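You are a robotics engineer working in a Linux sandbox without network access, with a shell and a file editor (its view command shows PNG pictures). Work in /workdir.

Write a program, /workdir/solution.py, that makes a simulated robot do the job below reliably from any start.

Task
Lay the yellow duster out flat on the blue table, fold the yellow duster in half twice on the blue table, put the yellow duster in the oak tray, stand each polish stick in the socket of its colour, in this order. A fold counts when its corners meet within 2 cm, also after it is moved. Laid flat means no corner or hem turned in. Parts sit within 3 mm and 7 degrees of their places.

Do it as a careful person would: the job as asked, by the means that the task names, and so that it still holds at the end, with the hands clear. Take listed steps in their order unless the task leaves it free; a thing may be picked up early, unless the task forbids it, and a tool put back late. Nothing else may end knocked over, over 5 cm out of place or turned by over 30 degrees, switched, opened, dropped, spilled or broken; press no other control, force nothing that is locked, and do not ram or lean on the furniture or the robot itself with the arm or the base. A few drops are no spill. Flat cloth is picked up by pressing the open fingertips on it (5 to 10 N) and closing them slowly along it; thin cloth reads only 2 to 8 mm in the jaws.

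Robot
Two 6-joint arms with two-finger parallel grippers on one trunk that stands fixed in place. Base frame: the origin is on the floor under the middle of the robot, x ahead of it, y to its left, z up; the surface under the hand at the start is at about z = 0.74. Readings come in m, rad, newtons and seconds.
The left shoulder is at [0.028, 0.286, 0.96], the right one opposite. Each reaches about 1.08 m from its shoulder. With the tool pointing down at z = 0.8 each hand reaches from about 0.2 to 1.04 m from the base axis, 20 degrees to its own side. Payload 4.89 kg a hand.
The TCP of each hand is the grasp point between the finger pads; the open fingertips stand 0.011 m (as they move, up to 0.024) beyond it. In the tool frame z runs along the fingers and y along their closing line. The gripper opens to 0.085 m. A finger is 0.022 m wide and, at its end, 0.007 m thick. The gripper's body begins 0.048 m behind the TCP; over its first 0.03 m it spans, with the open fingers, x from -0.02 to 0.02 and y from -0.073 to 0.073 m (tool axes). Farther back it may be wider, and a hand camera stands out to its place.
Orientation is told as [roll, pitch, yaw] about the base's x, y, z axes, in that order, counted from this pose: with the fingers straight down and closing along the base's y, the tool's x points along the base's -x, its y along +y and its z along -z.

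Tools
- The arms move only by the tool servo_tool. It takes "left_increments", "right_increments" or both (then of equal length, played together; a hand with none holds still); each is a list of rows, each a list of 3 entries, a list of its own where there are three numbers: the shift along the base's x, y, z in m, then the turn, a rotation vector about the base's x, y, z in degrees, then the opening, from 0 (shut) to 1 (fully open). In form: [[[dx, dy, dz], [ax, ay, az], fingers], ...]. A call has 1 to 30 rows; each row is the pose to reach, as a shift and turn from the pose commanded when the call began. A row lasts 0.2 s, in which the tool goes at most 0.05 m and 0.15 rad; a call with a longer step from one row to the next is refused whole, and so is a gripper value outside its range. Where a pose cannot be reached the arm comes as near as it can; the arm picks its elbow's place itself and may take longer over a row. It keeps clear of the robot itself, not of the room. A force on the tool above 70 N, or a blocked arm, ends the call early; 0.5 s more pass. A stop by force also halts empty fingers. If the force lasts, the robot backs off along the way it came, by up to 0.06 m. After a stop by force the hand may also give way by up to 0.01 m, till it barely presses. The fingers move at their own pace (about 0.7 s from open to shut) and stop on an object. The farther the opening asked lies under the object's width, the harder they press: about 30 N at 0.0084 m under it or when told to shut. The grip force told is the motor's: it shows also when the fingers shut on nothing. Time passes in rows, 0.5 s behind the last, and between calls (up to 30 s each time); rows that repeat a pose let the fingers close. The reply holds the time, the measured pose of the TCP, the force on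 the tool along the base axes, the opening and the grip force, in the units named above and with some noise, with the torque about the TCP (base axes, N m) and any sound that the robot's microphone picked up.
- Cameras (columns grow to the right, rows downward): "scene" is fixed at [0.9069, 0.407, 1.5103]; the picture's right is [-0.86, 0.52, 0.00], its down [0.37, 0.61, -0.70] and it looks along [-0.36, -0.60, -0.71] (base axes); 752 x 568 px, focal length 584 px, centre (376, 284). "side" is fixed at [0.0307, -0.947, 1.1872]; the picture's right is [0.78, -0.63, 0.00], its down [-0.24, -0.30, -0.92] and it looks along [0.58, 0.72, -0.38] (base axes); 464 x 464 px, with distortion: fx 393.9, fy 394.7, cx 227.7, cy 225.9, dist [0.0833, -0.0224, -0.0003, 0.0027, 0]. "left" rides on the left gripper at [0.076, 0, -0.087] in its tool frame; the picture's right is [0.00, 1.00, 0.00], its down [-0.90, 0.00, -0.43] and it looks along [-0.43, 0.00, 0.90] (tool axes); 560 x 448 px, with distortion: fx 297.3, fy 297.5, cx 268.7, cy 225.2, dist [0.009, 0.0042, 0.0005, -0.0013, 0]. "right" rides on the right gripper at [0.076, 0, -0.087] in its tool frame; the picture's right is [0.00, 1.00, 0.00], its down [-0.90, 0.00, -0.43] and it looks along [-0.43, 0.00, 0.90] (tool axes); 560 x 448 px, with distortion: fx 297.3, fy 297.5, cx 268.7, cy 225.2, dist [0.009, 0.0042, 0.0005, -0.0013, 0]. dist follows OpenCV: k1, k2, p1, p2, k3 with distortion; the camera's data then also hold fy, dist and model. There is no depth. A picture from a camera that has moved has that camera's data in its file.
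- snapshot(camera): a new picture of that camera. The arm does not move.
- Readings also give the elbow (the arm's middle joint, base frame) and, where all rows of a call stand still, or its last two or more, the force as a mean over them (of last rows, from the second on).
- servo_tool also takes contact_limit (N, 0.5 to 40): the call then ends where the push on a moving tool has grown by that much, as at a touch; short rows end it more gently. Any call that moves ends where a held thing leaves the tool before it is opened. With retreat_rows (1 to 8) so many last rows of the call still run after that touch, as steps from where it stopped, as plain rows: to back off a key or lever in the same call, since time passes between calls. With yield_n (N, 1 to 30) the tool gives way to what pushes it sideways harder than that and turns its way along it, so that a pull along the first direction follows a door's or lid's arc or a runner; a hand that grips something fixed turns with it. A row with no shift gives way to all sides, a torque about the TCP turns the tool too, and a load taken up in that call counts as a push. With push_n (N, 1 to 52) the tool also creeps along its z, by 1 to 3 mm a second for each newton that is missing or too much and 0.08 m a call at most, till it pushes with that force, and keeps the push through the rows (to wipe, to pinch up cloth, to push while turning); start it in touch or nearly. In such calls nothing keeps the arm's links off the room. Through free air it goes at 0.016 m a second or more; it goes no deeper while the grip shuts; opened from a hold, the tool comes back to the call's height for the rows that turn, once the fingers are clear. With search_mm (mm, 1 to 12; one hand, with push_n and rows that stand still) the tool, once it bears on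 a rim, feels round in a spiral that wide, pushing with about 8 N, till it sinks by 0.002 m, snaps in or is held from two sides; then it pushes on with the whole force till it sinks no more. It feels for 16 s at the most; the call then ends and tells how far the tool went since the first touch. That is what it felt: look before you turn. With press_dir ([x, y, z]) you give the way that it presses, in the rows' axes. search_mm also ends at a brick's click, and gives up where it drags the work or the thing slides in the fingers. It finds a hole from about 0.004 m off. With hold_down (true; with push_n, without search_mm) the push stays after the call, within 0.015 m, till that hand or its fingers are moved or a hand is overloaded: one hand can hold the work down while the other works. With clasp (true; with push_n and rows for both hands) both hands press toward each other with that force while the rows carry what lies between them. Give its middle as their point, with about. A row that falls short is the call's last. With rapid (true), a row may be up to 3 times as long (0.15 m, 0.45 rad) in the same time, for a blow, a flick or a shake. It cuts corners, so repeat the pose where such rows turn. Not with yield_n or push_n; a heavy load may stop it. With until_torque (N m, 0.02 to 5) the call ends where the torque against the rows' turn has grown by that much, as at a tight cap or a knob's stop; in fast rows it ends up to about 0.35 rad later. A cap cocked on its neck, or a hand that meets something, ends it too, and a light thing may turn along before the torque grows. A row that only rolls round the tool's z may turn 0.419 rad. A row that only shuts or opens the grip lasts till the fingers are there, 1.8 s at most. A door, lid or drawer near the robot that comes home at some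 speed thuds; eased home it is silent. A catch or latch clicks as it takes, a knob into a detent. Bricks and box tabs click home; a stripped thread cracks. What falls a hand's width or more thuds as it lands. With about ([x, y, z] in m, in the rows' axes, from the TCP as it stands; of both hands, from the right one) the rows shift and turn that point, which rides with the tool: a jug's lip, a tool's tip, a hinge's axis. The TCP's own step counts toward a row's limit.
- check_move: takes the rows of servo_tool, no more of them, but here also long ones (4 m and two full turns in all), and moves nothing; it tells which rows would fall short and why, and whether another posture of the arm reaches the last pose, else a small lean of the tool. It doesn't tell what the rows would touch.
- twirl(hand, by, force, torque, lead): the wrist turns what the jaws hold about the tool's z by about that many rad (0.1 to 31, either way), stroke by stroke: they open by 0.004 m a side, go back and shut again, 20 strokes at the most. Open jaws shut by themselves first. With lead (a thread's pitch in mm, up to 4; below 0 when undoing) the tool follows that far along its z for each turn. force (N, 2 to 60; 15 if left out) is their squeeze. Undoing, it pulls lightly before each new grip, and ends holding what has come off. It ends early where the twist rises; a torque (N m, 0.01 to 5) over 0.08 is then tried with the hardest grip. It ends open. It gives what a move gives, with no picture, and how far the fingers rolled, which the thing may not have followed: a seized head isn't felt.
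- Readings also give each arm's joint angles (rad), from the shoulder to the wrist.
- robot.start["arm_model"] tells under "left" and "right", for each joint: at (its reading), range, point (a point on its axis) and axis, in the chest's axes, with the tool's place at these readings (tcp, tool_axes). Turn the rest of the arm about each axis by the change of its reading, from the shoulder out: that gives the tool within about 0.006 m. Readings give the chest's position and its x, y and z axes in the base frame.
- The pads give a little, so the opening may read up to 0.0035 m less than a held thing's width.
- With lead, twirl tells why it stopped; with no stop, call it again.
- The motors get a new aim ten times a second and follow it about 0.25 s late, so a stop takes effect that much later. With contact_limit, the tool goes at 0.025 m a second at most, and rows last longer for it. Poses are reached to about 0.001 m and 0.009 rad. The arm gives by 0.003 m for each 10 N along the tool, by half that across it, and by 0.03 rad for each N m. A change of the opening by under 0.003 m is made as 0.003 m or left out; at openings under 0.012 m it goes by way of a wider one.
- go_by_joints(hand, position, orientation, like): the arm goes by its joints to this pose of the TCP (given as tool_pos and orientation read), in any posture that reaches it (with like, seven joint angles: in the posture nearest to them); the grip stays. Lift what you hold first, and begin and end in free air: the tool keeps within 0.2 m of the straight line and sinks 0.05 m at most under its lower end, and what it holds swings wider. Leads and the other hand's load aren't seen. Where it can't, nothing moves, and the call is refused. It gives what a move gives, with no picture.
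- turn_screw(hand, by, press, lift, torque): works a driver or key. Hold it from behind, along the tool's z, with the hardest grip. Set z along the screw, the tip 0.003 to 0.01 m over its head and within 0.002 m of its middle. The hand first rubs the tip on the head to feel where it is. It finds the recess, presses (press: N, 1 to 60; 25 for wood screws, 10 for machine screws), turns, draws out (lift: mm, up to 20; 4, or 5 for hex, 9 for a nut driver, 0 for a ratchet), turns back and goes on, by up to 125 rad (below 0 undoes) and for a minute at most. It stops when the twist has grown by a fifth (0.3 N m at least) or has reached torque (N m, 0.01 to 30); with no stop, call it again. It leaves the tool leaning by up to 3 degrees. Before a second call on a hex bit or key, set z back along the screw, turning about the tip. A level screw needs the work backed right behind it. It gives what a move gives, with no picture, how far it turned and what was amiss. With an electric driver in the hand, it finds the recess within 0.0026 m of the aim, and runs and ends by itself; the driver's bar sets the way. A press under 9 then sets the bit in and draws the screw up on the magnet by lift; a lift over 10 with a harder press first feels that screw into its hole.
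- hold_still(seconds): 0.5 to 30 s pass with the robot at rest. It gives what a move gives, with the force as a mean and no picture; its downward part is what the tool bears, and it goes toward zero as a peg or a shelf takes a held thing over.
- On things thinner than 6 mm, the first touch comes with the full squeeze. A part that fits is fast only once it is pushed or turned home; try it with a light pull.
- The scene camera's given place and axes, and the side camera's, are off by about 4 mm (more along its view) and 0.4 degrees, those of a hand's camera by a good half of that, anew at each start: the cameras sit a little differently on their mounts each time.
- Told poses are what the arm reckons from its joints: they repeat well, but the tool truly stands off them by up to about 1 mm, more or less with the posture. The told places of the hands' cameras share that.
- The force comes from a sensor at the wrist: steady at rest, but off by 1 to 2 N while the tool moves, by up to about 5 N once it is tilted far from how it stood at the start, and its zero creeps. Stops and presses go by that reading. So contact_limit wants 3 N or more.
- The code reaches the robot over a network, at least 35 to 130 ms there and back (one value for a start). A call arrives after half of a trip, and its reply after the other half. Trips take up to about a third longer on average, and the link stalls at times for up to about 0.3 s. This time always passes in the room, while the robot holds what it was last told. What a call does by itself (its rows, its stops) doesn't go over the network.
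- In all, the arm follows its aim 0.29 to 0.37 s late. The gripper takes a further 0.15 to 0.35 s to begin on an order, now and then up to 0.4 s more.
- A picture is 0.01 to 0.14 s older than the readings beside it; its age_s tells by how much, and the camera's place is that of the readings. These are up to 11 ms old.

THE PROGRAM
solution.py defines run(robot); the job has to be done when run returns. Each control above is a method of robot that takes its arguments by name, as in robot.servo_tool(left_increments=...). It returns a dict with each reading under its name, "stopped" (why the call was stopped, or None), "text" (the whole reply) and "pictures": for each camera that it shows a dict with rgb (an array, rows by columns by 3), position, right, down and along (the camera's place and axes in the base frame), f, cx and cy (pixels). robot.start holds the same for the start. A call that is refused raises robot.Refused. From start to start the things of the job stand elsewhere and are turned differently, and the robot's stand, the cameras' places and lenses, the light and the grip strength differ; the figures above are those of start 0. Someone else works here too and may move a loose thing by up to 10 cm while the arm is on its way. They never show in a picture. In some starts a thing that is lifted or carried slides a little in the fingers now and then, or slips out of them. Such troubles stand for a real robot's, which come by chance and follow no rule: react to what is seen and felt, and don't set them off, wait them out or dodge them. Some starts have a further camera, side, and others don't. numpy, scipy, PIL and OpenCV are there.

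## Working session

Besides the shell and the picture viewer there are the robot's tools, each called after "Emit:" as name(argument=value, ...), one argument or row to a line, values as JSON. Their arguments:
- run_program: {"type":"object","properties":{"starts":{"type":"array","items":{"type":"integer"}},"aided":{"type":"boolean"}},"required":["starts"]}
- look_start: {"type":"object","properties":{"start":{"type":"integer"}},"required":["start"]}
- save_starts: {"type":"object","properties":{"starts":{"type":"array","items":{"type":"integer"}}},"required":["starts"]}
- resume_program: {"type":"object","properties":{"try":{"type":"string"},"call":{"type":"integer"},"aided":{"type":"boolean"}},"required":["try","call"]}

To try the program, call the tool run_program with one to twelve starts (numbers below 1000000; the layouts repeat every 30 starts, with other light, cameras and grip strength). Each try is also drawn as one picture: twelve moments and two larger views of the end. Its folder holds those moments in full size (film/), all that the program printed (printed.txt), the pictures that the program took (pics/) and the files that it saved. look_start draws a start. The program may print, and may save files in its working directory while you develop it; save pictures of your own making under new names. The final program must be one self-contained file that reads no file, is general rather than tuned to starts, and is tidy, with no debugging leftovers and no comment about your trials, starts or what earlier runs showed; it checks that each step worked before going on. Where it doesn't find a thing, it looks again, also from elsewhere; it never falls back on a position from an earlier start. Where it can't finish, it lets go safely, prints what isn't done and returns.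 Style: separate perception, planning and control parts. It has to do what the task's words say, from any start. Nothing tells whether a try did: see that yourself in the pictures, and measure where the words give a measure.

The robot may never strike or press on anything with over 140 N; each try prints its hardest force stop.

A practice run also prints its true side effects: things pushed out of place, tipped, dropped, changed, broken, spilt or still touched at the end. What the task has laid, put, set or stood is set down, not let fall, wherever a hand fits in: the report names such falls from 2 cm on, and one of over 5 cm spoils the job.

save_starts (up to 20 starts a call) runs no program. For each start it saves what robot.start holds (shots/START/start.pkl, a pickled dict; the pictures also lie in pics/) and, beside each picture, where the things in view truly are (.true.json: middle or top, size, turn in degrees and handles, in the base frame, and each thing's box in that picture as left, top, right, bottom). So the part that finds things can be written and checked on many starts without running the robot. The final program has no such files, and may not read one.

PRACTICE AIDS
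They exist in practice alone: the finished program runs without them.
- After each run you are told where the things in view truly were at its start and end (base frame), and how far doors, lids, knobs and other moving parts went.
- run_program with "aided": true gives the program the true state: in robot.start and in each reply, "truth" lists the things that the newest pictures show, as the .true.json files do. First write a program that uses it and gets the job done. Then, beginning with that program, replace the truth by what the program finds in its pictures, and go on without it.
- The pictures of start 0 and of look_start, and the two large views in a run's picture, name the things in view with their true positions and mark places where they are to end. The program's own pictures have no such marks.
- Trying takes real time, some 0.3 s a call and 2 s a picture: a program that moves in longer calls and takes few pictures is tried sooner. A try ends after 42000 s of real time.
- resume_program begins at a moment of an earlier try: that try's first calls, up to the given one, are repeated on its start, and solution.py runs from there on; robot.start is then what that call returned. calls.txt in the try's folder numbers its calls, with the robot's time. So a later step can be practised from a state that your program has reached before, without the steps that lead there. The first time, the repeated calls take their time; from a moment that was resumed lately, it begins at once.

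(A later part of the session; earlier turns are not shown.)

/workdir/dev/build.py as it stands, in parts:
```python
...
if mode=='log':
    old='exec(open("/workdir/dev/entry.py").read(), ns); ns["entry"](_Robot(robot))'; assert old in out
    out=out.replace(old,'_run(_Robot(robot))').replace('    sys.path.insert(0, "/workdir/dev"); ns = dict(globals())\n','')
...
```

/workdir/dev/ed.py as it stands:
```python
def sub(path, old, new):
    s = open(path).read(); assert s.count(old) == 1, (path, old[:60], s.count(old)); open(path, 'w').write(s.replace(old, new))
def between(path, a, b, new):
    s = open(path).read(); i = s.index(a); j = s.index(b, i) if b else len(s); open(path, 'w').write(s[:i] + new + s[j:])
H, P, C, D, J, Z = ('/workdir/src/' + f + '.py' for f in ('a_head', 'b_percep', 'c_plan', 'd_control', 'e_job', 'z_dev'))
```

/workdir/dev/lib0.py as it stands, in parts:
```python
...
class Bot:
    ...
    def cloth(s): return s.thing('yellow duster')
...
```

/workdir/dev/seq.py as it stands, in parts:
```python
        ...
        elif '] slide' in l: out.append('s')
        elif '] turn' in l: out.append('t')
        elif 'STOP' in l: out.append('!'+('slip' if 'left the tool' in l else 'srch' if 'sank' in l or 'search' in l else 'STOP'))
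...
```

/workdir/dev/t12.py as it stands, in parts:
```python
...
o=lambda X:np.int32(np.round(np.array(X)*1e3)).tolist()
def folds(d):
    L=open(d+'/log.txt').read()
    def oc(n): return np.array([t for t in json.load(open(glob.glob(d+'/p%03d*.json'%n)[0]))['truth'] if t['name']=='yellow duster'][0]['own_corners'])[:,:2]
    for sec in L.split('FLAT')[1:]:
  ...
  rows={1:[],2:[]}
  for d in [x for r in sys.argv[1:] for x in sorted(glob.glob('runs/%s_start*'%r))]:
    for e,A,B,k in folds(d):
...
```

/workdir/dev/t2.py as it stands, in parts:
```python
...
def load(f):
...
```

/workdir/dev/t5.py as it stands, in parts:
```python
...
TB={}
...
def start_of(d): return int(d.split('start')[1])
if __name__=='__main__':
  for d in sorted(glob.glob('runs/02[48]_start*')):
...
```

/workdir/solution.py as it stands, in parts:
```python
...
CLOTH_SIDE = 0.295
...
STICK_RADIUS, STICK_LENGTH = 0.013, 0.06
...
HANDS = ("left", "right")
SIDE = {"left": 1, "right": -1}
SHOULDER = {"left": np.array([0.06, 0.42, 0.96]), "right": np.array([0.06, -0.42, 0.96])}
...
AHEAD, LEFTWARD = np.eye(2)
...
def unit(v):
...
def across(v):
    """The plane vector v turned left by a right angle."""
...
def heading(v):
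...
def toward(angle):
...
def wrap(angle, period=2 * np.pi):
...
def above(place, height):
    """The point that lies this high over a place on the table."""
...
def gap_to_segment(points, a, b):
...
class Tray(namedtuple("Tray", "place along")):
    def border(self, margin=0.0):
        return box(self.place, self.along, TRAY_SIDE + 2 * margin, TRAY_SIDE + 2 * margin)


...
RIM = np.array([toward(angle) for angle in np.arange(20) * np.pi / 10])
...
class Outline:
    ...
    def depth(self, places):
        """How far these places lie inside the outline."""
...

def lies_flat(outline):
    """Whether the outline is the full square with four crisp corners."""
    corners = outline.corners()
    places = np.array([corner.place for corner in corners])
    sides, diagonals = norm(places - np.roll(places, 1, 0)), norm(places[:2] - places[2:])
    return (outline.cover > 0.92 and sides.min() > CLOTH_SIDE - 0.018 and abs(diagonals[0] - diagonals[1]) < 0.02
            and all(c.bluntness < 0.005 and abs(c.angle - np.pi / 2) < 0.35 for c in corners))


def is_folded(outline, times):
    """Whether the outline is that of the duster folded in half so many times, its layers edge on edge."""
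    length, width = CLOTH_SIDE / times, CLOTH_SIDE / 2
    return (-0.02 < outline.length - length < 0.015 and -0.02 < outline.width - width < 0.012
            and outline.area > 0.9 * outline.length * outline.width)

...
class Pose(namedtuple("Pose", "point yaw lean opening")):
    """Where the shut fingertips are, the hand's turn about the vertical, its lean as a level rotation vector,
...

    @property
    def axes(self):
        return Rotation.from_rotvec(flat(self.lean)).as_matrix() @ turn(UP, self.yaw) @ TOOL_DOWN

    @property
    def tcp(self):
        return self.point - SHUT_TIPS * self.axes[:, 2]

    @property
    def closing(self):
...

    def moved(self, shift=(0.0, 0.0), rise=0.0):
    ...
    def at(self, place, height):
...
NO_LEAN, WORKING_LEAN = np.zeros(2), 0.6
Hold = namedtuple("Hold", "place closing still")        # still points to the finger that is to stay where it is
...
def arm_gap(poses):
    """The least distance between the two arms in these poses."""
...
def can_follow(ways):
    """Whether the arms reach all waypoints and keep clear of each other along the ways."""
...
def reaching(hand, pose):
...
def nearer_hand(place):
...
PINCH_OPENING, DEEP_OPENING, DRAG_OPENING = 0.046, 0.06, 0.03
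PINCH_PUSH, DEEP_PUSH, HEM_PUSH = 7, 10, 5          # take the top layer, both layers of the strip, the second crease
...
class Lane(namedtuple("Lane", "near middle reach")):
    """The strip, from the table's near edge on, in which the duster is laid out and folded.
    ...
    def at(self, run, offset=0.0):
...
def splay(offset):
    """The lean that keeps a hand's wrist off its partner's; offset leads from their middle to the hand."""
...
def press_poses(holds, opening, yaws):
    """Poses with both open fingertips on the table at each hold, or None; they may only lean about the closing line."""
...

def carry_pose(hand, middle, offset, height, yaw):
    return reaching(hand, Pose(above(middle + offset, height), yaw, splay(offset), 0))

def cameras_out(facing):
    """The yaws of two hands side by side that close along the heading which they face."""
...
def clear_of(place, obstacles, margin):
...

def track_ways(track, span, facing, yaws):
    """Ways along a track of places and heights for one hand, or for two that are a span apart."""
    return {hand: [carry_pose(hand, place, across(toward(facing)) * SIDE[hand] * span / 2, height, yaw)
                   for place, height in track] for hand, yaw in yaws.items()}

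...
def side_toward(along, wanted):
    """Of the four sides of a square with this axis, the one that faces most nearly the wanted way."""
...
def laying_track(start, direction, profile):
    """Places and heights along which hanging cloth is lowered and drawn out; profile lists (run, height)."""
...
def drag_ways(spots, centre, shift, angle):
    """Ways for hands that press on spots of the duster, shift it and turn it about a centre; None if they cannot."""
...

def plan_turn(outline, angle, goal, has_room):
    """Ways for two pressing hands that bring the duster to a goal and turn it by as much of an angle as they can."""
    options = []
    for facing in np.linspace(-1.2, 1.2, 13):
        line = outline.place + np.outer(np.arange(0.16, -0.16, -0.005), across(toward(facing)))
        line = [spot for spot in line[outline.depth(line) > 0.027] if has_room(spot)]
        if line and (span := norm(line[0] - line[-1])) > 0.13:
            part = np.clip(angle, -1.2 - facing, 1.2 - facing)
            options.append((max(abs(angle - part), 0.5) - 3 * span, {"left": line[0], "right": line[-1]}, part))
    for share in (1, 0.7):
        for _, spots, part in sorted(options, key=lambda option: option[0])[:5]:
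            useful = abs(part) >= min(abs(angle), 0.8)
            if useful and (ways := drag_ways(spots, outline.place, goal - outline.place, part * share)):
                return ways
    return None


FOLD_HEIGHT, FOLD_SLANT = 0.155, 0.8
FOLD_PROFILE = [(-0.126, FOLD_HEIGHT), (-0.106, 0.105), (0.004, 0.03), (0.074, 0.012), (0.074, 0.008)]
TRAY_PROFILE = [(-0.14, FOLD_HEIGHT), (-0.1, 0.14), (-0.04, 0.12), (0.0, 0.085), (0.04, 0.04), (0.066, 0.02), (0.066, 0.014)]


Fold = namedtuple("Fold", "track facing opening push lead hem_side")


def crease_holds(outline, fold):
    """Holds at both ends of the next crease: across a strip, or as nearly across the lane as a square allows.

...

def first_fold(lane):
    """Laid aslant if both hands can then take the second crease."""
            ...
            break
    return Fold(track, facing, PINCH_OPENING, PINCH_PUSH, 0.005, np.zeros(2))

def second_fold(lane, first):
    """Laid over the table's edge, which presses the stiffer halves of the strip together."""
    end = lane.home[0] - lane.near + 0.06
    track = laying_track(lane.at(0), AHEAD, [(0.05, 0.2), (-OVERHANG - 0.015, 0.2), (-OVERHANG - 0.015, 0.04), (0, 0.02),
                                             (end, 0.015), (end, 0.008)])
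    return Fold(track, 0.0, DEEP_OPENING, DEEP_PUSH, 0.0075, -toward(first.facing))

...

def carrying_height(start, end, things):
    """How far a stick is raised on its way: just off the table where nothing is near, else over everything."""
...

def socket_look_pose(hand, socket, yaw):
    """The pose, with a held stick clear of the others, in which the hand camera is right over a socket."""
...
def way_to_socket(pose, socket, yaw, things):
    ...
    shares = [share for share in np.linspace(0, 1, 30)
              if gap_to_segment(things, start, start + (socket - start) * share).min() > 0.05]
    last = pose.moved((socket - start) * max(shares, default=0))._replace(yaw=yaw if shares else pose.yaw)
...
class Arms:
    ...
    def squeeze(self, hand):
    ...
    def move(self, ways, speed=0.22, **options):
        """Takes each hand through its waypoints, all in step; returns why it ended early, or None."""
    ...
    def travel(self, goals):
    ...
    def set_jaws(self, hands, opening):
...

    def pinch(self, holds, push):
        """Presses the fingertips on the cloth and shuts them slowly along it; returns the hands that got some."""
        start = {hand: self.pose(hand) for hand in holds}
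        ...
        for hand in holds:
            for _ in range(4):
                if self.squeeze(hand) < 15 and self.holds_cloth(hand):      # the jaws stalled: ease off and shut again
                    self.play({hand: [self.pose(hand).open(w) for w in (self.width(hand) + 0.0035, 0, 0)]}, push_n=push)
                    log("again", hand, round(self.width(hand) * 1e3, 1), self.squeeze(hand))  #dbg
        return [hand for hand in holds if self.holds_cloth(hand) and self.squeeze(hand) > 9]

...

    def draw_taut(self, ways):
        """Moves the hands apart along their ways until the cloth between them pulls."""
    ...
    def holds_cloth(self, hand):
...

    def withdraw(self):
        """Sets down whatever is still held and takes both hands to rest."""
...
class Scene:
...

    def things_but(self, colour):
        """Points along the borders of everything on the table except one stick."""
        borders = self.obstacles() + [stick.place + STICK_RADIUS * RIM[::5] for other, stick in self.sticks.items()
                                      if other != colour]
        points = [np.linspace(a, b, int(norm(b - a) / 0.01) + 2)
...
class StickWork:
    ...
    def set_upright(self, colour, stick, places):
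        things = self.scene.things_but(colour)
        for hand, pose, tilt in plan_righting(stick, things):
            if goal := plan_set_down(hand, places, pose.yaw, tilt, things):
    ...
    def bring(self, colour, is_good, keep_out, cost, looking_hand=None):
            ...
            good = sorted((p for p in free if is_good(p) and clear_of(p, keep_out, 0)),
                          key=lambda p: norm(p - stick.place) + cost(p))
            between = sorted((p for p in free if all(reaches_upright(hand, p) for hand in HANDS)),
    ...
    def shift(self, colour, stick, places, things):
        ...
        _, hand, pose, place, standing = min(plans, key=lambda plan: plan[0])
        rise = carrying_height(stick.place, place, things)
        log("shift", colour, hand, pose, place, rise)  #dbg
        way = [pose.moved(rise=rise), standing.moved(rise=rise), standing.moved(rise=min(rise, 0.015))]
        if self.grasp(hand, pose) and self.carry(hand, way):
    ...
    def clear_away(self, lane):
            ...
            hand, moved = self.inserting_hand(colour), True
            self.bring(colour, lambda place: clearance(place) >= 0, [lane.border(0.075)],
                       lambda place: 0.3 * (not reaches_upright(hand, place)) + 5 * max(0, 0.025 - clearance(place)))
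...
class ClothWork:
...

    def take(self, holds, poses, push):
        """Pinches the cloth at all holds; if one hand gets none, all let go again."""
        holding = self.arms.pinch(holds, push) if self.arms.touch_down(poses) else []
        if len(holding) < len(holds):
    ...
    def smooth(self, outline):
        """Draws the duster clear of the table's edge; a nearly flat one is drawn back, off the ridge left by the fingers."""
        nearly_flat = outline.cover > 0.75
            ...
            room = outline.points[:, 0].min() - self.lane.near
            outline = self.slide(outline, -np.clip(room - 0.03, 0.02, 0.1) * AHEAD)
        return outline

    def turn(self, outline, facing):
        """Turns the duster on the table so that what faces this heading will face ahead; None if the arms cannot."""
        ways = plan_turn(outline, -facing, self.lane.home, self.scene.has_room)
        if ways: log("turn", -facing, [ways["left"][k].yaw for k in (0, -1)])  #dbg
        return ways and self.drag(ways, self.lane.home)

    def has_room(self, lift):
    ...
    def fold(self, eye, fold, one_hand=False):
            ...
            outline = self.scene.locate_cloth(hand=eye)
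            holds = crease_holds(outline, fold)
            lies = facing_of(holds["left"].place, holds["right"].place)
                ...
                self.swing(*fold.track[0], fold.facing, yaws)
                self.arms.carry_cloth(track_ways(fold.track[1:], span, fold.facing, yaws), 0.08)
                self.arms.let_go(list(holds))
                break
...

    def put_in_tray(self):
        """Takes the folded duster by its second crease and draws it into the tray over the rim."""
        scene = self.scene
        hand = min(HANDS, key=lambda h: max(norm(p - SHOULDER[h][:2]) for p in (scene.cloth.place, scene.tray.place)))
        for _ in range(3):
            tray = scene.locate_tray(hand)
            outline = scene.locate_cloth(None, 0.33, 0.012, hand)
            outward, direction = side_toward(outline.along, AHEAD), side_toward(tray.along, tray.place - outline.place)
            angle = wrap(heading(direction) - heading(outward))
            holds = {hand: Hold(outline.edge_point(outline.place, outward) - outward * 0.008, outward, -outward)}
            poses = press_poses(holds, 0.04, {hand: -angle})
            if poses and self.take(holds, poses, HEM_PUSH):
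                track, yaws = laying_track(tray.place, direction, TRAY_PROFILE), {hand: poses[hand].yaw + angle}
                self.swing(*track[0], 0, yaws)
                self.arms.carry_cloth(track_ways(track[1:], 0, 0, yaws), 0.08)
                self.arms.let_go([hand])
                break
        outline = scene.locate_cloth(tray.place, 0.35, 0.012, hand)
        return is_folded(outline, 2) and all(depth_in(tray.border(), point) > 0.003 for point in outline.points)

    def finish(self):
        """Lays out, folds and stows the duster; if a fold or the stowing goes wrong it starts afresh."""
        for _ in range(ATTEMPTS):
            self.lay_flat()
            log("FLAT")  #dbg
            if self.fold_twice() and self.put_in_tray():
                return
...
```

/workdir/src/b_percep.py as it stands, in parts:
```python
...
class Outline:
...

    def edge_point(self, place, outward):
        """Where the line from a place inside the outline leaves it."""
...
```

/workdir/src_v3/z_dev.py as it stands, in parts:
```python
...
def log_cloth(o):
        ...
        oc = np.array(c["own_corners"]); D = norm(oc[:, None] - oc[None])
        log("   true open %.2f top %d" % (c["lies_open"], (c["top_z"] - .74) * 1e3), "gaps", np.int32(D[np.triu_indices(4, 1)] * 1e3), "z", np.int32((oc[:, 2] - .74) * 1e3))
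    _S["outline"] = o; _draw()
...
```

View /workdir/v/a.jpg

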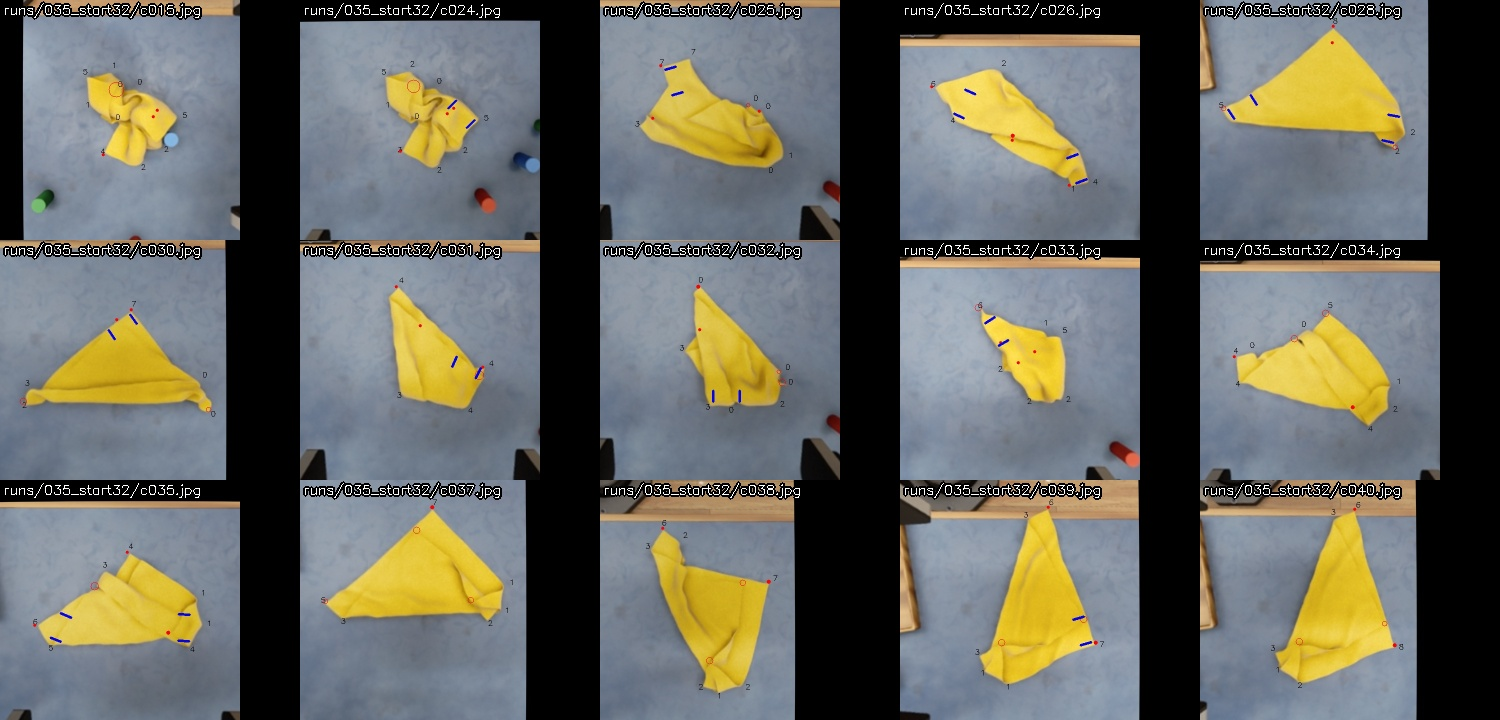

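```bash
cd /workdir && sed -n '8,36p' runs/035_start33/log.txt | grep -v "true open" | cut -c1-200 | sed 's/^\[ *\([0-9]*\)\.[0-9]|[ 0-9]*|\([0-9]*\)\]/[\1|\2]/; s/, / /g'; python3 - <<'E'
import json,glob
for f in sorted(glob.glob('/workdir/runs/035_start33/p0[12]*.json')):
    T={t['name']:t for t in json.load(open(f))['truth']}
    print(f[-15:-5],[(k[0],T[k+' polish stick']['centre']) for k in ('green','white') if k+' polish stick' in T],end='; ')
E
```

```text
[37|23] set down [0.448 0.152 -0.3]
[40|27] stick red [[0.561 0.315] None 0.925] [[0.562 0.315 0.77] 0]
[43|29] stick white [[0.715 0.045] None 0.98] [[0.717 0.046 0.77] 0]
[43|29] shift white right [[0.715 0.045 0.773] 0.0 [0.0 -0.0] 0.046] [0.88 -0.085] 0.006
[52|32] grasp right 0.026 43.1
[56|34] set down [0.096 0.248 0.5]
[62|38] stick white [[0.88 -0.084] None 0.98] [[0.881 -0.084 0.77] 0]
[66|40] stick green [[0.535 0.004] None 0.971] [[0.536 0.004 0.77] 0]
[66|40] shift green right [[0.535 0.004 0.773] 0.0 [0.0 -0.0] 0.046] [0.88 -0.165] 0.006
[75|43] grasp right 0.026 42.7
[80|45] set down [-0.096 -0.1 0.4]
[85|49] stick green [[0.88 -0.165] None 0.936] [[0.881 -0.165 0.77] 0]
[89|51] CLOTH pic15 cover 0.29 rect 204 x 172 fill 0.72 whole 1 sides [142 125 122 168] diag [200 192] blunt [1 1 4 2] ang [113 113 94 123]
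[89|51] LIFT {'left': [[0.498 0.203] -2.15 0.186] 'right': [[0.441 0.112] 0.991 0.186]}
[103|54] pinch [['left' 6.5 30.0] ['right' 2.4 42.9]]
[111|56] span 0.256 [[0.004 -0.8] [0.002 2.0]]
[131|63] CLOTH pic16 cover 0.57 rect 292 x 198 fill 0.86 whole 1 sides [127 288 186 273] diag [326 314] blunt [2 3 4 0] ang [90 91 99 115]
[136|65] stick white [[0.88 -0.084] None 0.979] [[0.881 -0.084 0.77] 0]
[136|65] shift white right [[0.88 -0.084 0.773] 0.0 [0.0 -0.0] 0.046] [0.88 -0.245] 0.078
[146|68] grasp right 0.026 43.3
[149|69] SHORT [['right' [0.884 -0.247 0.814] [0.88 -0.245 0.788]]]
[151|71] set down [1.504 0.652 10.8]
[157|75] stick white [[0.884 -0.281] [-0.027 1.0] 0.98] [[0.886 -0.281 0.753] 90]
[164|78] grasp right 0.026 42.8
[173|81] set down [0.242 -0.254 -2.045]
[178|85] stick white [[0.556 -0.145] None 0.983] None
[178|85] shift white right [[0.556 -0.145 0.773] 0.0 [0.0 -0.0] 0.046] [0.76 -0.325] 0.078
/p010_left [('g', [0.536, 0.004, 0.77]), ('w', [0.717, 0.046, 0.77])]; /p011_left [('g', [0.536, 0.004, 0.77]), ('w', [0.717, 0.046, 0.77])]; p012_right [('g', [0.536, 0.004, 0.77]), ('w', [0.881, -0.084, 0.77])]; /p013_left [('g', [0.536, 0.004, 0.77]), ('w', [0.881, -0.084, 0.77])]; p014_right [('g', [0.881, -0.165, 0.77]), ('w', [0.881, -0.084, 0.77])]; /p015_left [('g', [0.881, -0.165, 0.77]), ('w', [0.881, -0.084, 0.77])]; /p016_left [('g', [0.881, -0.165, 0.77]), ('w', [0.881, -0.084, 0.77])]; p017_right [('g', [0.881, -0.165, 0.77]), ('w', [0.881, -0.084, 0.77])]; p018_right [('g', [0.884, -0.208, 0.753]), ('w', [0.886, -0.281, 0.753])]; p019_right []; p020_right [('g', [0.884, -0.208, 0.753]), ('w', [0.761, -0.325, 0.77])]; /p021_left [('g', [0.884, -0.208, 0.753]), ('w', [0.761, -0.325, 0.77])]; /p022_left [('g', [0.884, -0.208, 0.753]), ('w', [0.761, -0.325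, 0.77])]; /p023_left [('g', [0.884, -0.208, 0.753]), ('w', [0.761, -0.325, 0.77])]; p024_right [('g', [0.884, -0.208, 0.753]), ('w', [0.761, -0.325, 0.77])]; p025_right [('g', [0.884, -0.208, 0.753]), ('w', [0.761, -0.325, 0.77])]; p026_right [('g', [0.884, -0.208, 0.753]), ('w', [0.761, -0.325, 0.77])]; p027_right [('g', [0.884, -0.208, 0.753]), ('w', [0.761, -0.325, 0.77])]; p028_right [('g', [0.884, -0.208, 0.753]), ('w', [0.761, -0.325, 0.77])]; /p029_left [('g', [0.884, -0.208, 0.753]), ('w', [0.761, -0.325, 0.77])]; 
```

```bash
cd /workdir && cat > /tmp/p3.py <<'E'
import sys; sys.path.insert(0,'/workdir/dev')
from ed import *
sub(P,'''    def edge_point(self''','''    def frame(self):
        """The corners, counter-clockwise, in which the straight lines along the four sides cross."""
        ends = [corner.index for corner in self.corners()]
        sides = [self.stretch(first, last) for first, last in zip(ends, np.roll(ends, -1))]
        lines = [fit_line(side[len(side) // 8:len(side) - len(side) // 8]) for side in sides]
        return np.array([crossing(lines[k - 1], lines[k]) for k in range(4)])

    def edge_point(self''')
E
python3 /tmp/p3.py; python3 dev/build.py dev; cat > dev/t16.py <<'E'
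# features of nearly flat outlines against the truth
import sys,re; sys.path.insert(0,'/workdir/dev')
from t5 import *
from multiprocessing import Pool
def outline(d,n,h=.003):
    f=glob.glob(d+'/p%03d*.png'%n)[0]; tb=TB[start_of(d)%30]; T={t['name']:t for t in json.load(open(f[:-4]+'.json'))['truth']}
    m=re.search(r'tray (\[\[.*?\]\])',open(d+'/log.txt').read()); tray=Tray(*map(np.array,eval(m[1])))
    return find_cloth(load(f),box(tb,AHEAD,.68,1.21),tray,h),T['yellow duster']
def one(a):
    d,n=a; o,t=outline(d,n); F=o.frame(); oc=np.array(t['own_corners']); D=np.sort(norm(oc[:,None,:2]-oc[:,:2])[np.triu_indices(4,1)])
    miss=[norm(o.points-p).min() for p in F]; s=norm(F-np.roll(F,1,0)); dg=norm(F[:2]-F[2:])
    off=max(abs(depth_in(F,p)) for p in o.points[::3])
    tin=max(norm(F-p[:2]).min() for p in oc)
    return tin,'%s:%d tin %d open %.2f tside %d z %d | miss %d side %d dd %d cover %.2f rough %.1f old %d new %d'%(d[5:].replace('_start',':'),n,tin*1e3,t['lies_open'],D[0]*1e3,(oc[:,2].max()-.74)*1e3,max(miss)*1e3,s.min()*1e3,abs(dg[0]-dg[1])*1e3,o.cover,np.percentile(o.wrinkles[o.depths>.008],99)/.013,lies_flat(o),0),d+'/c%03d.jpg'%n
if __name__=='__main__':
    jobs=[]
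    for d in [x for r in sys.argv[1:] for x in sorted(glob.glob('runs/%s_start*'%r))]:
        L=open(d+'/log.txt').read().splitlines()
        for i,l in enumerate(L):
            if (m:=re.search(r'CLOTH pic(\d+) cover ([\d.]+)',l)) and float(m[2])>.91 and 'offset' not in L[i-1]: jobs.append((d,int(m[1])))
    for r in sorted(Pool(4).map(one,jobs)): print(r[1])
E
python3 dev/t16.py 028 034 035 > /tmp/o.txt; wc -l /tmp/o.txt; head -28 /tmp/o.txt | awk '{m=$12>m?$12:m; s=(s==""||$14<s)?$14:s; d=$16>d?$16:d; r=$20>r?$20:r} END{print "first28: miss",m,"side",s,"dd",d,"rough",r}'; tail -n +29 /tmp/o.txt | sed 's/ new 0//'
```

```text
1803 lines
69 /tmp/o.txt
first28: miss 9 side 272 dd 13 rough 1.1
035:15:46 tin 9 open 1.00 tside 283 z 2 | miss 7 side 293 dd 3 cover 1.02 rough 0.8 old 1
035:46:33 tin 10 open 1.00 tside 280 z 13 | miss 9 side 292 dd 0 cover 0.98 rough 0.7 old 1
034:20:33 tin 10 open 1.00 tside 287 z 15 | miss 6 side 294 dd 4 cover 1.00 rough 0.6 old 1
035:25:44 tin 10 open 1.00 tside 283 z 10 | miss 8 side 290 dd 1 cover 1.00 rough 0.9 old 1
035:23:38 tin 10 open 1.00 tside 290 z 2 | miss 6 side 290 dd 6 cover 1.00 rough 1.0 old 1
035:22:47 tin 11 open 1.00 tside 288 z 4 | miss 5 side 293 dd 5 cover 1.01 rough 0.7 old 1
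035:25:28 tin 11 open 1.00 tside 283 z 14 | miss 9 side 292 dd 0 cover 1.00 rough 0.9 old 1
034:5:31 tin 11 open 0.97 tside 279 z 1 | miss 9 side 286 dd 4 cover 0.97 rough 1.5 old 1
034:1:28 tin 11 open 1.00 tside 287 z 13 | miss 7 side 292 dd 2 cover 1.00 rough 0.8 old 1
034:5:30 tin 12 open 0.97 tside 275 z 2 | miss 7 side 275 dd 0 cover 0.97 rough 1.0 old 0
035:15:26 tin 12 open 1.00 tside 286 z 7 | miss 8 side 295 dd 2 cover 1.02 rough 0.8 old 1
035:46:48 tin 12 open 0.99 tside 282 z 14 | miss 11 side 284 dd 2 cover 0.96 rough 0.9 old 0
035:25:40 tin 12 open 1.00 tside 272 z 8 | miss 10 side 290 dd 0 cover 0.99 rough 0.9 old 0
035:15:44 tin 13 open 0.93 tside 242 z 1 | miss 6 side 262 dd 13 cover 0.94 rough 1.1 old 0
035:15:42 tin 13 open 0.93 tside 255 z 1 | miss 7 side 270 dd 12 cover 0.94 rough 1.0 old 0
035:19:50 tin 15 open 1.00 tside 281 z 20 | miss 10 side 294 dd 0 cover 1.01 rough 0.7 old 1
035:25:42 tin 15 open 0.99 tside 265 z 7 | miss 10 side 285 dd 2 cover 0.98 rough 1.1 old 0
035:25:26 tin 16 open 0.99 tside 276 z 14 | miss 14 side 292 dd 4 cover 0.99 rough 0.7 old 0
034:9:24 tin 17 open 0.98 tside 260 z 12 | miss 19 side 282 dd 6 cover 0.99 rough 1.8 old 0
035:22:46 tin 18 open 0.92 tside 275 z 1 | miss 6 side 262 dd 7 cover 0.92 rough 6.5 old 0
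035:22:29 tin 19 open 0.99 tside 283 z 24 | miss 7 side 292 dd 5 cover 1.00 rough 0.7 old 1
035:18:36 tin 19 open 0.92 tside 275 z 3 | miss 6 side 259 dd 12 cover 0.92 rough 6.4 old 0
035:39:25 tin 20 open 0.93 tside 255 z 1 | miss 12 side 280 dd 17 cover 0.94 rough 2.3 old 0
035:25:39 tin 21 open 0.95 tside 255 z 7 | miss 15 side 280 dd 6 cover 0.95 rough 1.6 old 0
028:3:38 tin 23 open 0.97 tside 274 z 9 | miss 7 side 270 dd 12 cover 0.93 rough 0.9 old 0
035:19:48 tin 24 open 1.00 tside 279 z 21 | miss 13 side 295 dd 4 cover 1.01 rough 0.7 old 0
035:19:25 tin 32 open 0.97 tside 254 z 1 | miss 16 side 281 dd 7 cover 0.96 rough 2.0 old 0
035:23:22 tin 38 open 0.98 tside 232 z 2 | miss 13 side 268 dd 17 cover 0.96 rough 1.2 old 0
035:23:24 tin 39 open 0.94 tside 218 z 1 | miss 12 side 261 dd 17 cover 0.93 rough 2.0 old 0
035:22:43 tin 47 open 0.97 tside 228 z 7 | miss 24 side 276 dd 12 cover 0.97 rough 0.9 old 0
035:23:21 tin 55 open 0.93 tside 208 z 1 | miss 14 side 254 dd 14 cover 0.92 rough 2.0 old 0
028:7:23 tin 96 open 0.37 tside 66 z 29 | miss 38 side 148 dd 7 cover 0.36 rough 18.5 old 0
028:7:22 tin 96 open 0.37 tside 66 z 29 | miss 38 side 146 dd 11 cover 0.36 rough 18.2 old 0
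028:7:20 tin 96 open 0.37 tside 66 z 29 | miss 39 side 145 dd 12 cover 0.36 rough 17.7 old 0
028:7:19 tin 97 open 0.37 tside 66 z 29 | miss 37 side 147 dd 9 cover 0.36 rough 18.5 old 0
028:7:17 tin 97 open 0.37 tside 66 z 29 | miss 38 side 146 dd 11 cover 0.36 rough 18.2 old 0
028:7:24 tin 97 open 0.37 tside 66 z 29 | miss 38 side 146 dd 10 cover 0.36 rough 18.7 old 0
028:7:12 tin 97 open 0.37 tside 66 z 29 | miss 38 side 145 dd 11 cover 0.36 rough 18.9 old 0
028:7:18 tin 97 open 0.37 tside 66 z 29 | miss 37 side 146 dd 8 cover 0.36 rough 18.1 old 0
028:7:25 tin 100 open 0.37 tside 66 z 29 | miss 38 side 144 dd 6 cover 0.36 rough 18.2 old 0
028:7:21 tin 100 open 0.37 tside 66 z 29 | miss 39 side 142 dd 9 cover 0.36 rough 18.1 old 0
```

```bash
cd /workdir && cat > dev/t17.py <<'E'
# outline features after fold 1 / fold 2 against the true gaps
import sys,re; sys.path.insert(0,'/workdir/dev')
from t16 import *
from t12 import folds
def feat(a):
    d,n,k=a; o,t=outline(d,n,.006); oc=np.array(t['own_corners']); D=np.sort(norm(oc[:,None]-oc)[np.triu_indices(4,1)]); D2=np.sort(norm(oc[:,None,:2]-oc[:,:2])[np.triu_indices(4,1)])
    F=o.frame(); s=np.sort(norm(F-np.roll(F,1,0))); dg=norm(F[:2]-F[2:]); j=1 if k==1 else 5
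    return k,D[j],'%s g%d/%d %dx%d f%.3f s%s dd%d m%d %s'%(d[5:].replace('_start',':'),D[j]*1e3,D2[j]*1e3,o.length*1e3,o.width*1e3,o.area/o.length/o.width,','.join('%d'%(x*1e3) for x in s),abs(dg[0]-dg[1])*1e3,max(norm(o.points-p).min() for p in F)*1e3,'OK' if is_folded(o,k) else 'no')
if __name__=='__main__':
    k0=int(sys.argv[1]); jobs=[(d,e['after'],k) for r in sys.argv[2:] for d in sorted(glob.glob('runs/%s_start*'%r)) for e,A,B,k in folds(d) if k==k0]
    for r in sorted(Pool(4).map(feat,jobs)):
        if r[1]<.05: print(r[2])
E
python3 dev/t17.py 1 034 035 | awk 'NR%3==0 || NR>19'
```

```text
034:27 g7/7 298x152 f0.953 s146,149,293,294 dd0 m7 OK
035:22 g8/8 299x153 f0.958 s148,148,294,297 dd3 m6 OK
034:13 g9/5 300x151 f0.962 s146,150,294,297 dd0 m5 OK
034:9 g9/8 302x153 f0.967 s150,150,297,298 dd2 m4 OK
035:25 g10/10 297x151 f0.957 s146,148,290,299 dd0 m14 OK
035:25 g12/12 299x151 f0.954 s146,147,293,298 dd3 m11 OK
034:20 g13/6 301x152 f0.961 s148,149,295,297 dd0 m7 OK
034:10 g14/13 299x151 f0.959 s146,149,292,294 dd4 m5 OK
035:19 g17/17 299x151 f0.951 s144,149,293,294 dd3 m6 OK
035:18 g18/18 298x147 f0.950 s143,144,291,292 dd10 m8 OK
034:5 g19/19 303x145 f0.939 s138,144,298,300 dd0 m15 OK
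035:19 g20/10 300x152 f0.955 s146,150,295,296 dd1 m14 OK
035:46 g20/20 304x146 f0.924 s132,151,291,303 dd1 m13 OK
035:22 g23/9 298x152 f0.961 s148,150,294,295 dd0 m11 OK
035:15 g23/23 307x159 f0.926 s146,156,297,303 dd15 m12 OK
035:24 g27/27 307x148 f0.944 s145,146,293,306 dd2 m16 OK
035:33 g29/29 311x150 f0.941 s145,148,301,306 dd10 m12 no
035:33 g37/37 320x147 f0.893 s128,153,300,322 dd5 m25 no
035:46 g47/47 312x153 f0.913 s144,151,298,302 dd18 m14 no
```

```bash
cd /workdir && cat > /tmp/p4.py <<'E'
import sys; sys.path.insert(0,'/workdir/dev')
from ed import *
between(P,'def lies_flat',None,'''def lies_flat(outline):
    """Whether the outline is the full square, with no hem and no corner turned in."""
    frame = outline.frame()
    sides, diagonals = norm(frame - np.roll(frame, 1, 0)), norm(frame[:2] - frame[2:])
    return (outline.cover > 0.94 and sides.min() > CLOTH_SIDE - 0.012 and abs(diagonals[0] - diagonals[1]) < 0.012
            and all(norm(outline.points - corner).min() < 0.0105 for corner in frame))


def is_folded(outline, times):
    """Whether the outline is that of the duster folded in half so many times, its layers edge on edge."""
    length, width = CLOTH_SIDE / times, CLOTH_SIDE / 2
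    return (-0.012 < outline.length - length < 0.0095 and -0.007 < outline.width - width < 0.008
            and outline.area > 0.943 * outline.length * outline.width)
''')
# lane facing, turns
sub(C,'''    def border(self, margin=0.0):
        return box(self.at(self.LENGTH / 2), AHEAD, self.LENGTH + 2 * margin, 2 * (self.HALF_WIDTH + margin))
''','''    @property
    def facing(self):
        """The heading at which both hands best take a hem; in a short lane the far arm gets the nearer end."""
        return -0.6 * np.sign(self.middle) * (self.reach < self.LENGTH - 0.06)

    def border(self, margin=0.0, beyond=0.0):
        length = self.LENGTH + beyond
        return box(self.at(length / 2), AHEAD, length + 2 * margin, 2 * (self.HALF_WIDTH + margin))
''')
between(C,'def plan_turn','FOLD_HEIGHT, FOLD_SLANT','''def plan_turn(outline, angle, goal, has_room):
    """Ways for two pressing hands that bring the duster to a goal and turn it by as much of an angle as they can."""
    options = []
    for facing in np.linspace(-1.2, 1.2, 13):
        line = outline.place + np.outer(np.arange(0.16, -0.16, -0.005), across(toward(facing)))
        line = [spot for spot in line[outline.depth(line) > 0.027] if has_room(spot)]
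        if line and (span := norm(line[0] - line[-1])) > 0.13:
            for part in {np.clip(angle, -limit - facing, limit - facing) for limit in (1.2, 0.7, 0.2)}:
                if part * np.sign(angle) >= min(abs(angle), 0.7):
                    options.append((max(abs(angle - part), 0.5) - 3 * span, {"left": line[0], "right": line[-1]}, part))
    ways = (drag_ways(spots, outline.place, goal - outline.place, part)
            for _, spots, part in sorted(options, key=lambda option: option[0]))
    return next(filter(None, ways), None)


def smoothing_strokes(outline):
    """A hand and its way for each corner: out along the diagonal, just over the cloth, which lays a curl down."""
    strokes = []
    for corner in outline.frame():
        hand, outward = nearer_hand(corner), unit(corner - outline.place)
        yaw = wrap(heading(outward) + np.pi / 2, np.pi)
        way = [reaching(hand, Pose(above(corner + outward * run, 0.005), yaw, NO_LEAN, 0.014)) for run in (-0.055, 0.012)]
        strokes.append((hand, [pose.moved(rise=0.018 * np.sin(norm(pose.lean))) for pose in way]))
    return sorted(strokes, key=lambda stroke: stroke[0])


''')
sub(C,'''def carry_pose(hand, middle, offset, height, yaw):
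    return reaching(hand, Pose(above(middle + offset, height), yaw, splay(offset), 0))''',
'''def carry_pose(hand, middle, offset, height, yaw, lean=NO_LEAN):
    return reaching(hand, Pose(above(middle + offset, height), yaw, lean + splay(offset), 0))''')
sub(C,'''def track_ways(track, span, facing, yaws):
    """Ways along a track of places and heights for one hand, or for two that are a span apart."""
    return {hand: [carry_pose(hand, place, across(toward(facing)) * SIDE[hand] * span / 2, height, yaw)
                   for place, height in track] for hand, yaw in yaws.items()}''',
'''def track_ways(track, span, facing, yaws, trail=0.0):
    """Ways along a track of places and heights for one hand, or for two that are a span apart.

    trail leans the hands so that their fingers point back along the cloth.
    """
    leftward = across(toward(facing))
    return {hand: [carry_pose(hand, place, leftward * SIDE[hand] * span / 2, height, yaw, leftward * trail)
                   for place, height in track] for hand, yaw in yaws.items()}''')
sub(C,'FOLD_HEIGHT, FOLD_SLANT = 0.155, 0.8\n','FOLD_HEIGHT, FOLD_SLANT = 0.155, 0.8\nFOLD_TRAIL = 0.6                                    # layers that bend together slide on each other; this bends them less\n')
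sub(C,'(0.004, 0.03), (0.074, 0.012), (0.074, 0.008)]','(0.004, 0.03), (0.074, 0.015)]')
between(C,'Fold = namedtuple','def first_fold','''Fold = namedtuple("Fold", "track facing opening push hem_side")


def crease_holds(outline, hem_side):
    """Holds at both ends of the next crease: across a strip, or as nearly across the lane as a square allows.

    On the side where the hems of the first fold lie on each other, the hold is farther in, so as to take both.
    """
    frame = outline.frame()
    middles = (frame + np.roll(frame, -1, 0)) / 2
    lines = middles - np.roll(middles, 2, 0)
    line = unit(max((line for line in lines if norm(line) < 1.3 * norm(lines).min()), key=LEFTWARD.dot))
    holds = {}
    for hand in HANDS:
        outward = line * SIDE[hand]
        inset = 0.021 if outward @ hem_side > 0 else 0.016
        holds[hand] = Hold(outline.edge_point(frame.mean(0), outward) - outward * inset, across(line), np.zeros(2))
    return holds


''')
sub(C,'PINCH_PUSH, 0.005, np.zeros(2))','PINCH_PUSH, np.zeros(2))')
sub(C,'''                                             (end, 0.015), (end, 0.008)])
    return Fold(track, 0.0, DEEP_OPENING, DEEP_PUSH, 0.0075, -toward(first.facing))''','''                                             (end, 0.016)])
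    return Fold(track, 0.0, DEEP_OPENING, DEEP_PUSH, -toward(first.facing))''')
sub(C,'end = lane.home[0] - lane.near + 0.06','end = min(lane.home[0] - lane.near + 0.06, 0.76 - lane.near)')
between(C,'def carrying_height','def socket_look_pose','''def passes(start, end, things):
    return len(things) > 0 and gap_to_segment(things, start, end).min() < 0.05


def carrying_height(start, end, things, sticks):
    """How far a stick is raised on its way: no more than it takes to clear what is near."""
    return 0.09 if passes(start, end, sticks) else 0.046 if passes(start, end, things) else 0.006


''')
sub(C,'if gap_to_segment(things, start, start + (socket - start) * share).min() > 0.05]','if not passes(start, start + (socket - start) * share, things)]')
# control
sub(D,'''    def pinch(self, holds, push):
        """Presses the fingertips on the cloth and shuts them slowly along it; returns the hands that got some."""''',
'''    def pinch(self, holds, push, firmly=True):
        """Presses the fingertips on the cloth and shuts them slowly along it; returns the hands that got some.

        Jaws that stall ease off and shut again, unless the hold need not be firm: that may let layers escape.
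        """''')
sub(D,'''            for _ in range(4):
                if self.squeeze(hand) < 15 and self.holds_cloth(hand):      # the jaws stalled: ease off and shut again''',
'''            for _ in range(4 * firmly):
                if self.squeeze(hand) < 15 and self.holds_cloth(hand):''')
sub(D,'self.squeeze(hand) > 9]','self.squeeze(hand) > (9 if firmly else 2)]')
sub(D,'''    def draw_taut(''','''    def stroke(self, hand, way):
        """Goes down to the start of a low way and along it."""
        if not self.travel({hand: way[0].moved(rise=0.03)}) and not self.move({hand: way[:1]}, contact_limit=4):
            self.move({hand: way[1:]}, 0.05)

    def draw_taut(''')
sub(D,'''    def withdraw(self):''','''    def slip_off(self, hands):
        """Opens leaning hands a little and draws them back along their fingers."""
        self.set_jaws(hands, 0.02)
        poses = {hand: self.pose(hand) for hand in hands}
        self.move({hand: [reaching(hand, pose._replace(point=pose.point - 0.035 * pose.axes[:, 2]))]
                   for hand, pose in poses.items()}, 0.06)

    def withdraw(self):''')
# job
sub(J,'''    def take(self, holds, poses, push):''','''    def take(self, holds, poses, push, firmly=True):''')
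sub(J,'self.arms.pinch(holds, push) if','self.arms.pinch(holds, push, firmly) if')
sub(J,'''            outline = self.slide(outline, -np.clip(room - 0.03, 0.02, 0.1) * AHEAD)
        return outline
''','''            outline = self.slide(outline, -np.clip(room - 0.03, 0.02, 0.1) * AHEAD)
        if outline.cover > 0.93:
            log("iron")  #dbg
            for hand, way in smoothing_strokes(outline):
                if all(clear_of(pose.point, self.scene.obstacles(), 0.03) for pose in way):
                    self.arms.stroke(hand, way)
            outline = self.scene.locate_cloth()
        return outline
''')
sub(J,'''        """Draws the duster clear of the table's edge; a nearly flat one is drawn back, off the ridge left by the fingers."""''',
'''        """Draws the duster clear of the table's edge.

        A nearly flat one is then drawn back, which pulls out the ridge left by the fingers, and has its corners stroked.
        """''')
sub(J,'''        """Turns the duster on the table so that what faces this heading will face ahead; None if the arms cannot."""
        ways = plan_turn(outline, -facing,''','''        """Turns the duster on the table so that what faces this heading will face the lane's; None if the arms cannot."""
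        ways = plan_turn(outline, wrap(self.lane.facing - facing),''')
sub(J,'holds = crease_holds(outline, fold)','holds = crease_holds(outline, fold.hem_side)')
sub(J,'''                self.arms.carry_cloth(track_ways(fold.track[1:], span, fold.facing, yaws), 0.08)
                self.arms.let_go(list(holds))''','''                self.arms.carry_cloth(track_ways(fold.track, span, fold.facing, yaws, FOLD_TRAIL), 0.08)
                self.arms.slip_off(list(holds))''')
between(J,'    def put_in_tray','    def finish','''    def put_in_tray(self):
        """Takes the folded duster by its second crease and draws it into the tray over the rim."""
        scene, crease = self.scene, AHEAD
        hand = min(HANDS, key=lambda h: max(norm(p - SHOULDER[h][:2]) for p in (scene.cloth.place, scene.tray.place)))
        for _ in range(4):
            tray = scene.locate_tray(hand)
            outline = scene.locate_cloth(None, 0.33, 0.012, hand)
            if not is_folded(outline, 2):
                return False
            if all(depth_in(tray.border(), point) > 0.006 for point in outline.points):
                return True
            outward = side_toward(outline.along, crease)
            direction = side_toward(tray.along, scene.tray.place - self.lane.home)
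            angle = wrap(heading(direction) - heading(outward))
            holds = {hand: Hold(outline.edge_point(outline.place, outward) - outward * 0.008, outward, -outward)}
            poses = press_poses(holds, 0.04, {hand: -angle})
            if poses and self.take(holds, poses, HEM_PUSH, firmly=False):
                track, yaws = laying_track(tray.place, direction, TRAY_PROFILE), {hand: poses[hand].yaw + angle}
                self.swing(*track[0], 0, yaws)
                self.arms.carry_cloth(track_ways(track[1:], 0, 0, yaws), 0.08)
                self.arms.let_go([hand])
                crease = direction
                scene.locate_cloth(tray.place, 0.42, 0.012, hand)
        return False

''')
sub(J,'''                          key=lambda p: norm(p - stick.place) + cost(p))''','''                          key=lambda p: norm(p - stick.place) + cost(p) + 0.3 * passes(stick.place, p, others))''')
sub(J,'''            things = self.scene.things_but(colour)
            free = ''','''            things, others = self.scene.things_but(colour), self.scene.sticks_but(colour)
            free = ''')
sub(J,'''        borders = self.obstacles() + [stick.place + STICK_RADIUS * RIM[::5] for other, stick in self.sticks.items()
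                                      if other != colour]''','''        borders = self.obstacles() + [place + STICK_RADIUS * RIM[::5] for place in self.sticks_but(colour)]''')
sub(J,'''    def things_but(self, colour):''','''    def sticks_but(self, colour):
        return np.array([stick.place for other, stick in self.sticks.items() if other != colour])

    def things_but(self, colour):''')
sub(J,'rise = carrying_height(stick.place, place, things)','rise = carrying_height(stick.place, place, things, self.scene.sticks_but(colour))')
sub(J,'standing.moved(rise=min(rise, 0.015))]','standing.moved(rise=min(rise, 0.046))]')
sub(J,'[lane.border(0.075)],','[lane.border(0.075, beyond=0.06)],')
sub('dev/seq.py',"        elif '] turn'","        elif '] iron' in l: out.append('i')\n        elif '] turn'")
E
python3 /tmp/p4.py && python3 dev/build.py dev && python3 dev/t13.py | cut -c1-130 && python3 - <<'E'
import sys; sys.path.insert(0,'/workdir/dev')
from t5 import *
from solution import _r
for home in ((.53,0),(.73,-.07),(.58,.24),(.73,.06)):
  for lies in (-.78,0):
    print(home,lies,[ (s,int(1e3*arm_gap({h:Pose(above(np.array(home)+across(toward(lies))*SIDE[h]*.056,0),cameras_out(lies)[h],across(across(toward(lies))*SIDE[h])*s,.06) for h in HANDS}))) for s in (0,.05,.1,.17)])
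for near,mid,reach in ((.308,0,.45),(.508,-.07,.45),(.508,.06,.45),(.358,.24,.45),(.508,.43,.29)):
    lane=Lane(near,mid,reach); f=first_fold(lane); s=second_fold(lane,f)
    for fo,sp in ((f,.26),(s,.11)):
        w=track_ways(fo.track,sp,fo.facing,cameras_out(fo.facing),FOLD_TRAIL); print(near,mid,can_follow(w),[_r(w[h][-1].lean) for h in HANDS],end=' ; ')
    print()
E
```

```text
1857 lines
0 [0.358, -0.07, 0.45] 0.8 1 1 1 | 1 [0.308, 0.03, 0.45] 0.8 1 1 1 | 2 [0.508, 0.43, 0.29] 0.0 1 0 1 | 3 [0.308, 0.0, 0.45] 0.8 1 
(0.53, 0) -0.78 [(0, 15), (0.05, 33), (0.1, 45), (0.17, 62)]
(0.53, 0) 0 [(0, 22), (0.05, 33), (0.1, 45), (0.17, 62)]
(0.73, -0.07) -0.78 [(0, 14), (0.05, 33), (0.1, 45), (0.17, 62)]
(0.73, -0.07) 0 [(0, 21), (0.05, 33), (0.1, 45), (0.17, 62)]
(0.58, 0.24) -0.78 [(0, -9), (0.05, 8), (0.1, 25), (0.17, 51)]
(0.58, 0.24) 0 [(0, 21), (0.05, 33), (0.1, 45), (0.17, 62)]
(0.73, 0.06) -0.78 [(0, 6), (0.05, 28), (0.1, 45), (0.17, 62)]
(0.73, 0.06) 0 [(0, 21), (0.05, 33), (0.1, 45), (0.17, 62)]
0.308 0 True [[-0.43, 0.418], [-0.43, 0.418]] ; 0.308 0 True [[-0.18, 0.6], [0.18, 0.6]] ; 
0.508 -0.07 True [[-0.43, 0.418], [-0.27, -0.002]] ; 0.508 -0.07 True [[-0.275, 0.447], [0.18, 0.6]] ; 
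0.508 0.06 True [[-0.43, 0.418], [-0.102, -0.189]] ; 0.508 0.06 True [[-0.192, 0.572], [0.258, 0.472]] ; 
0.358 0.24 True [[-0.43, 0.418], [-0.001, -0.043]] ; 0.358 0.24 True [[-0.18, 0.6], [0.266, 0.517]] ; 
0.508 0.43 True [[0.0, 0.6], [0.642, -0.031]] ; 0.508 0.43 False [[-0.18, 0.6], [0.18, 0.6]] ; 
```

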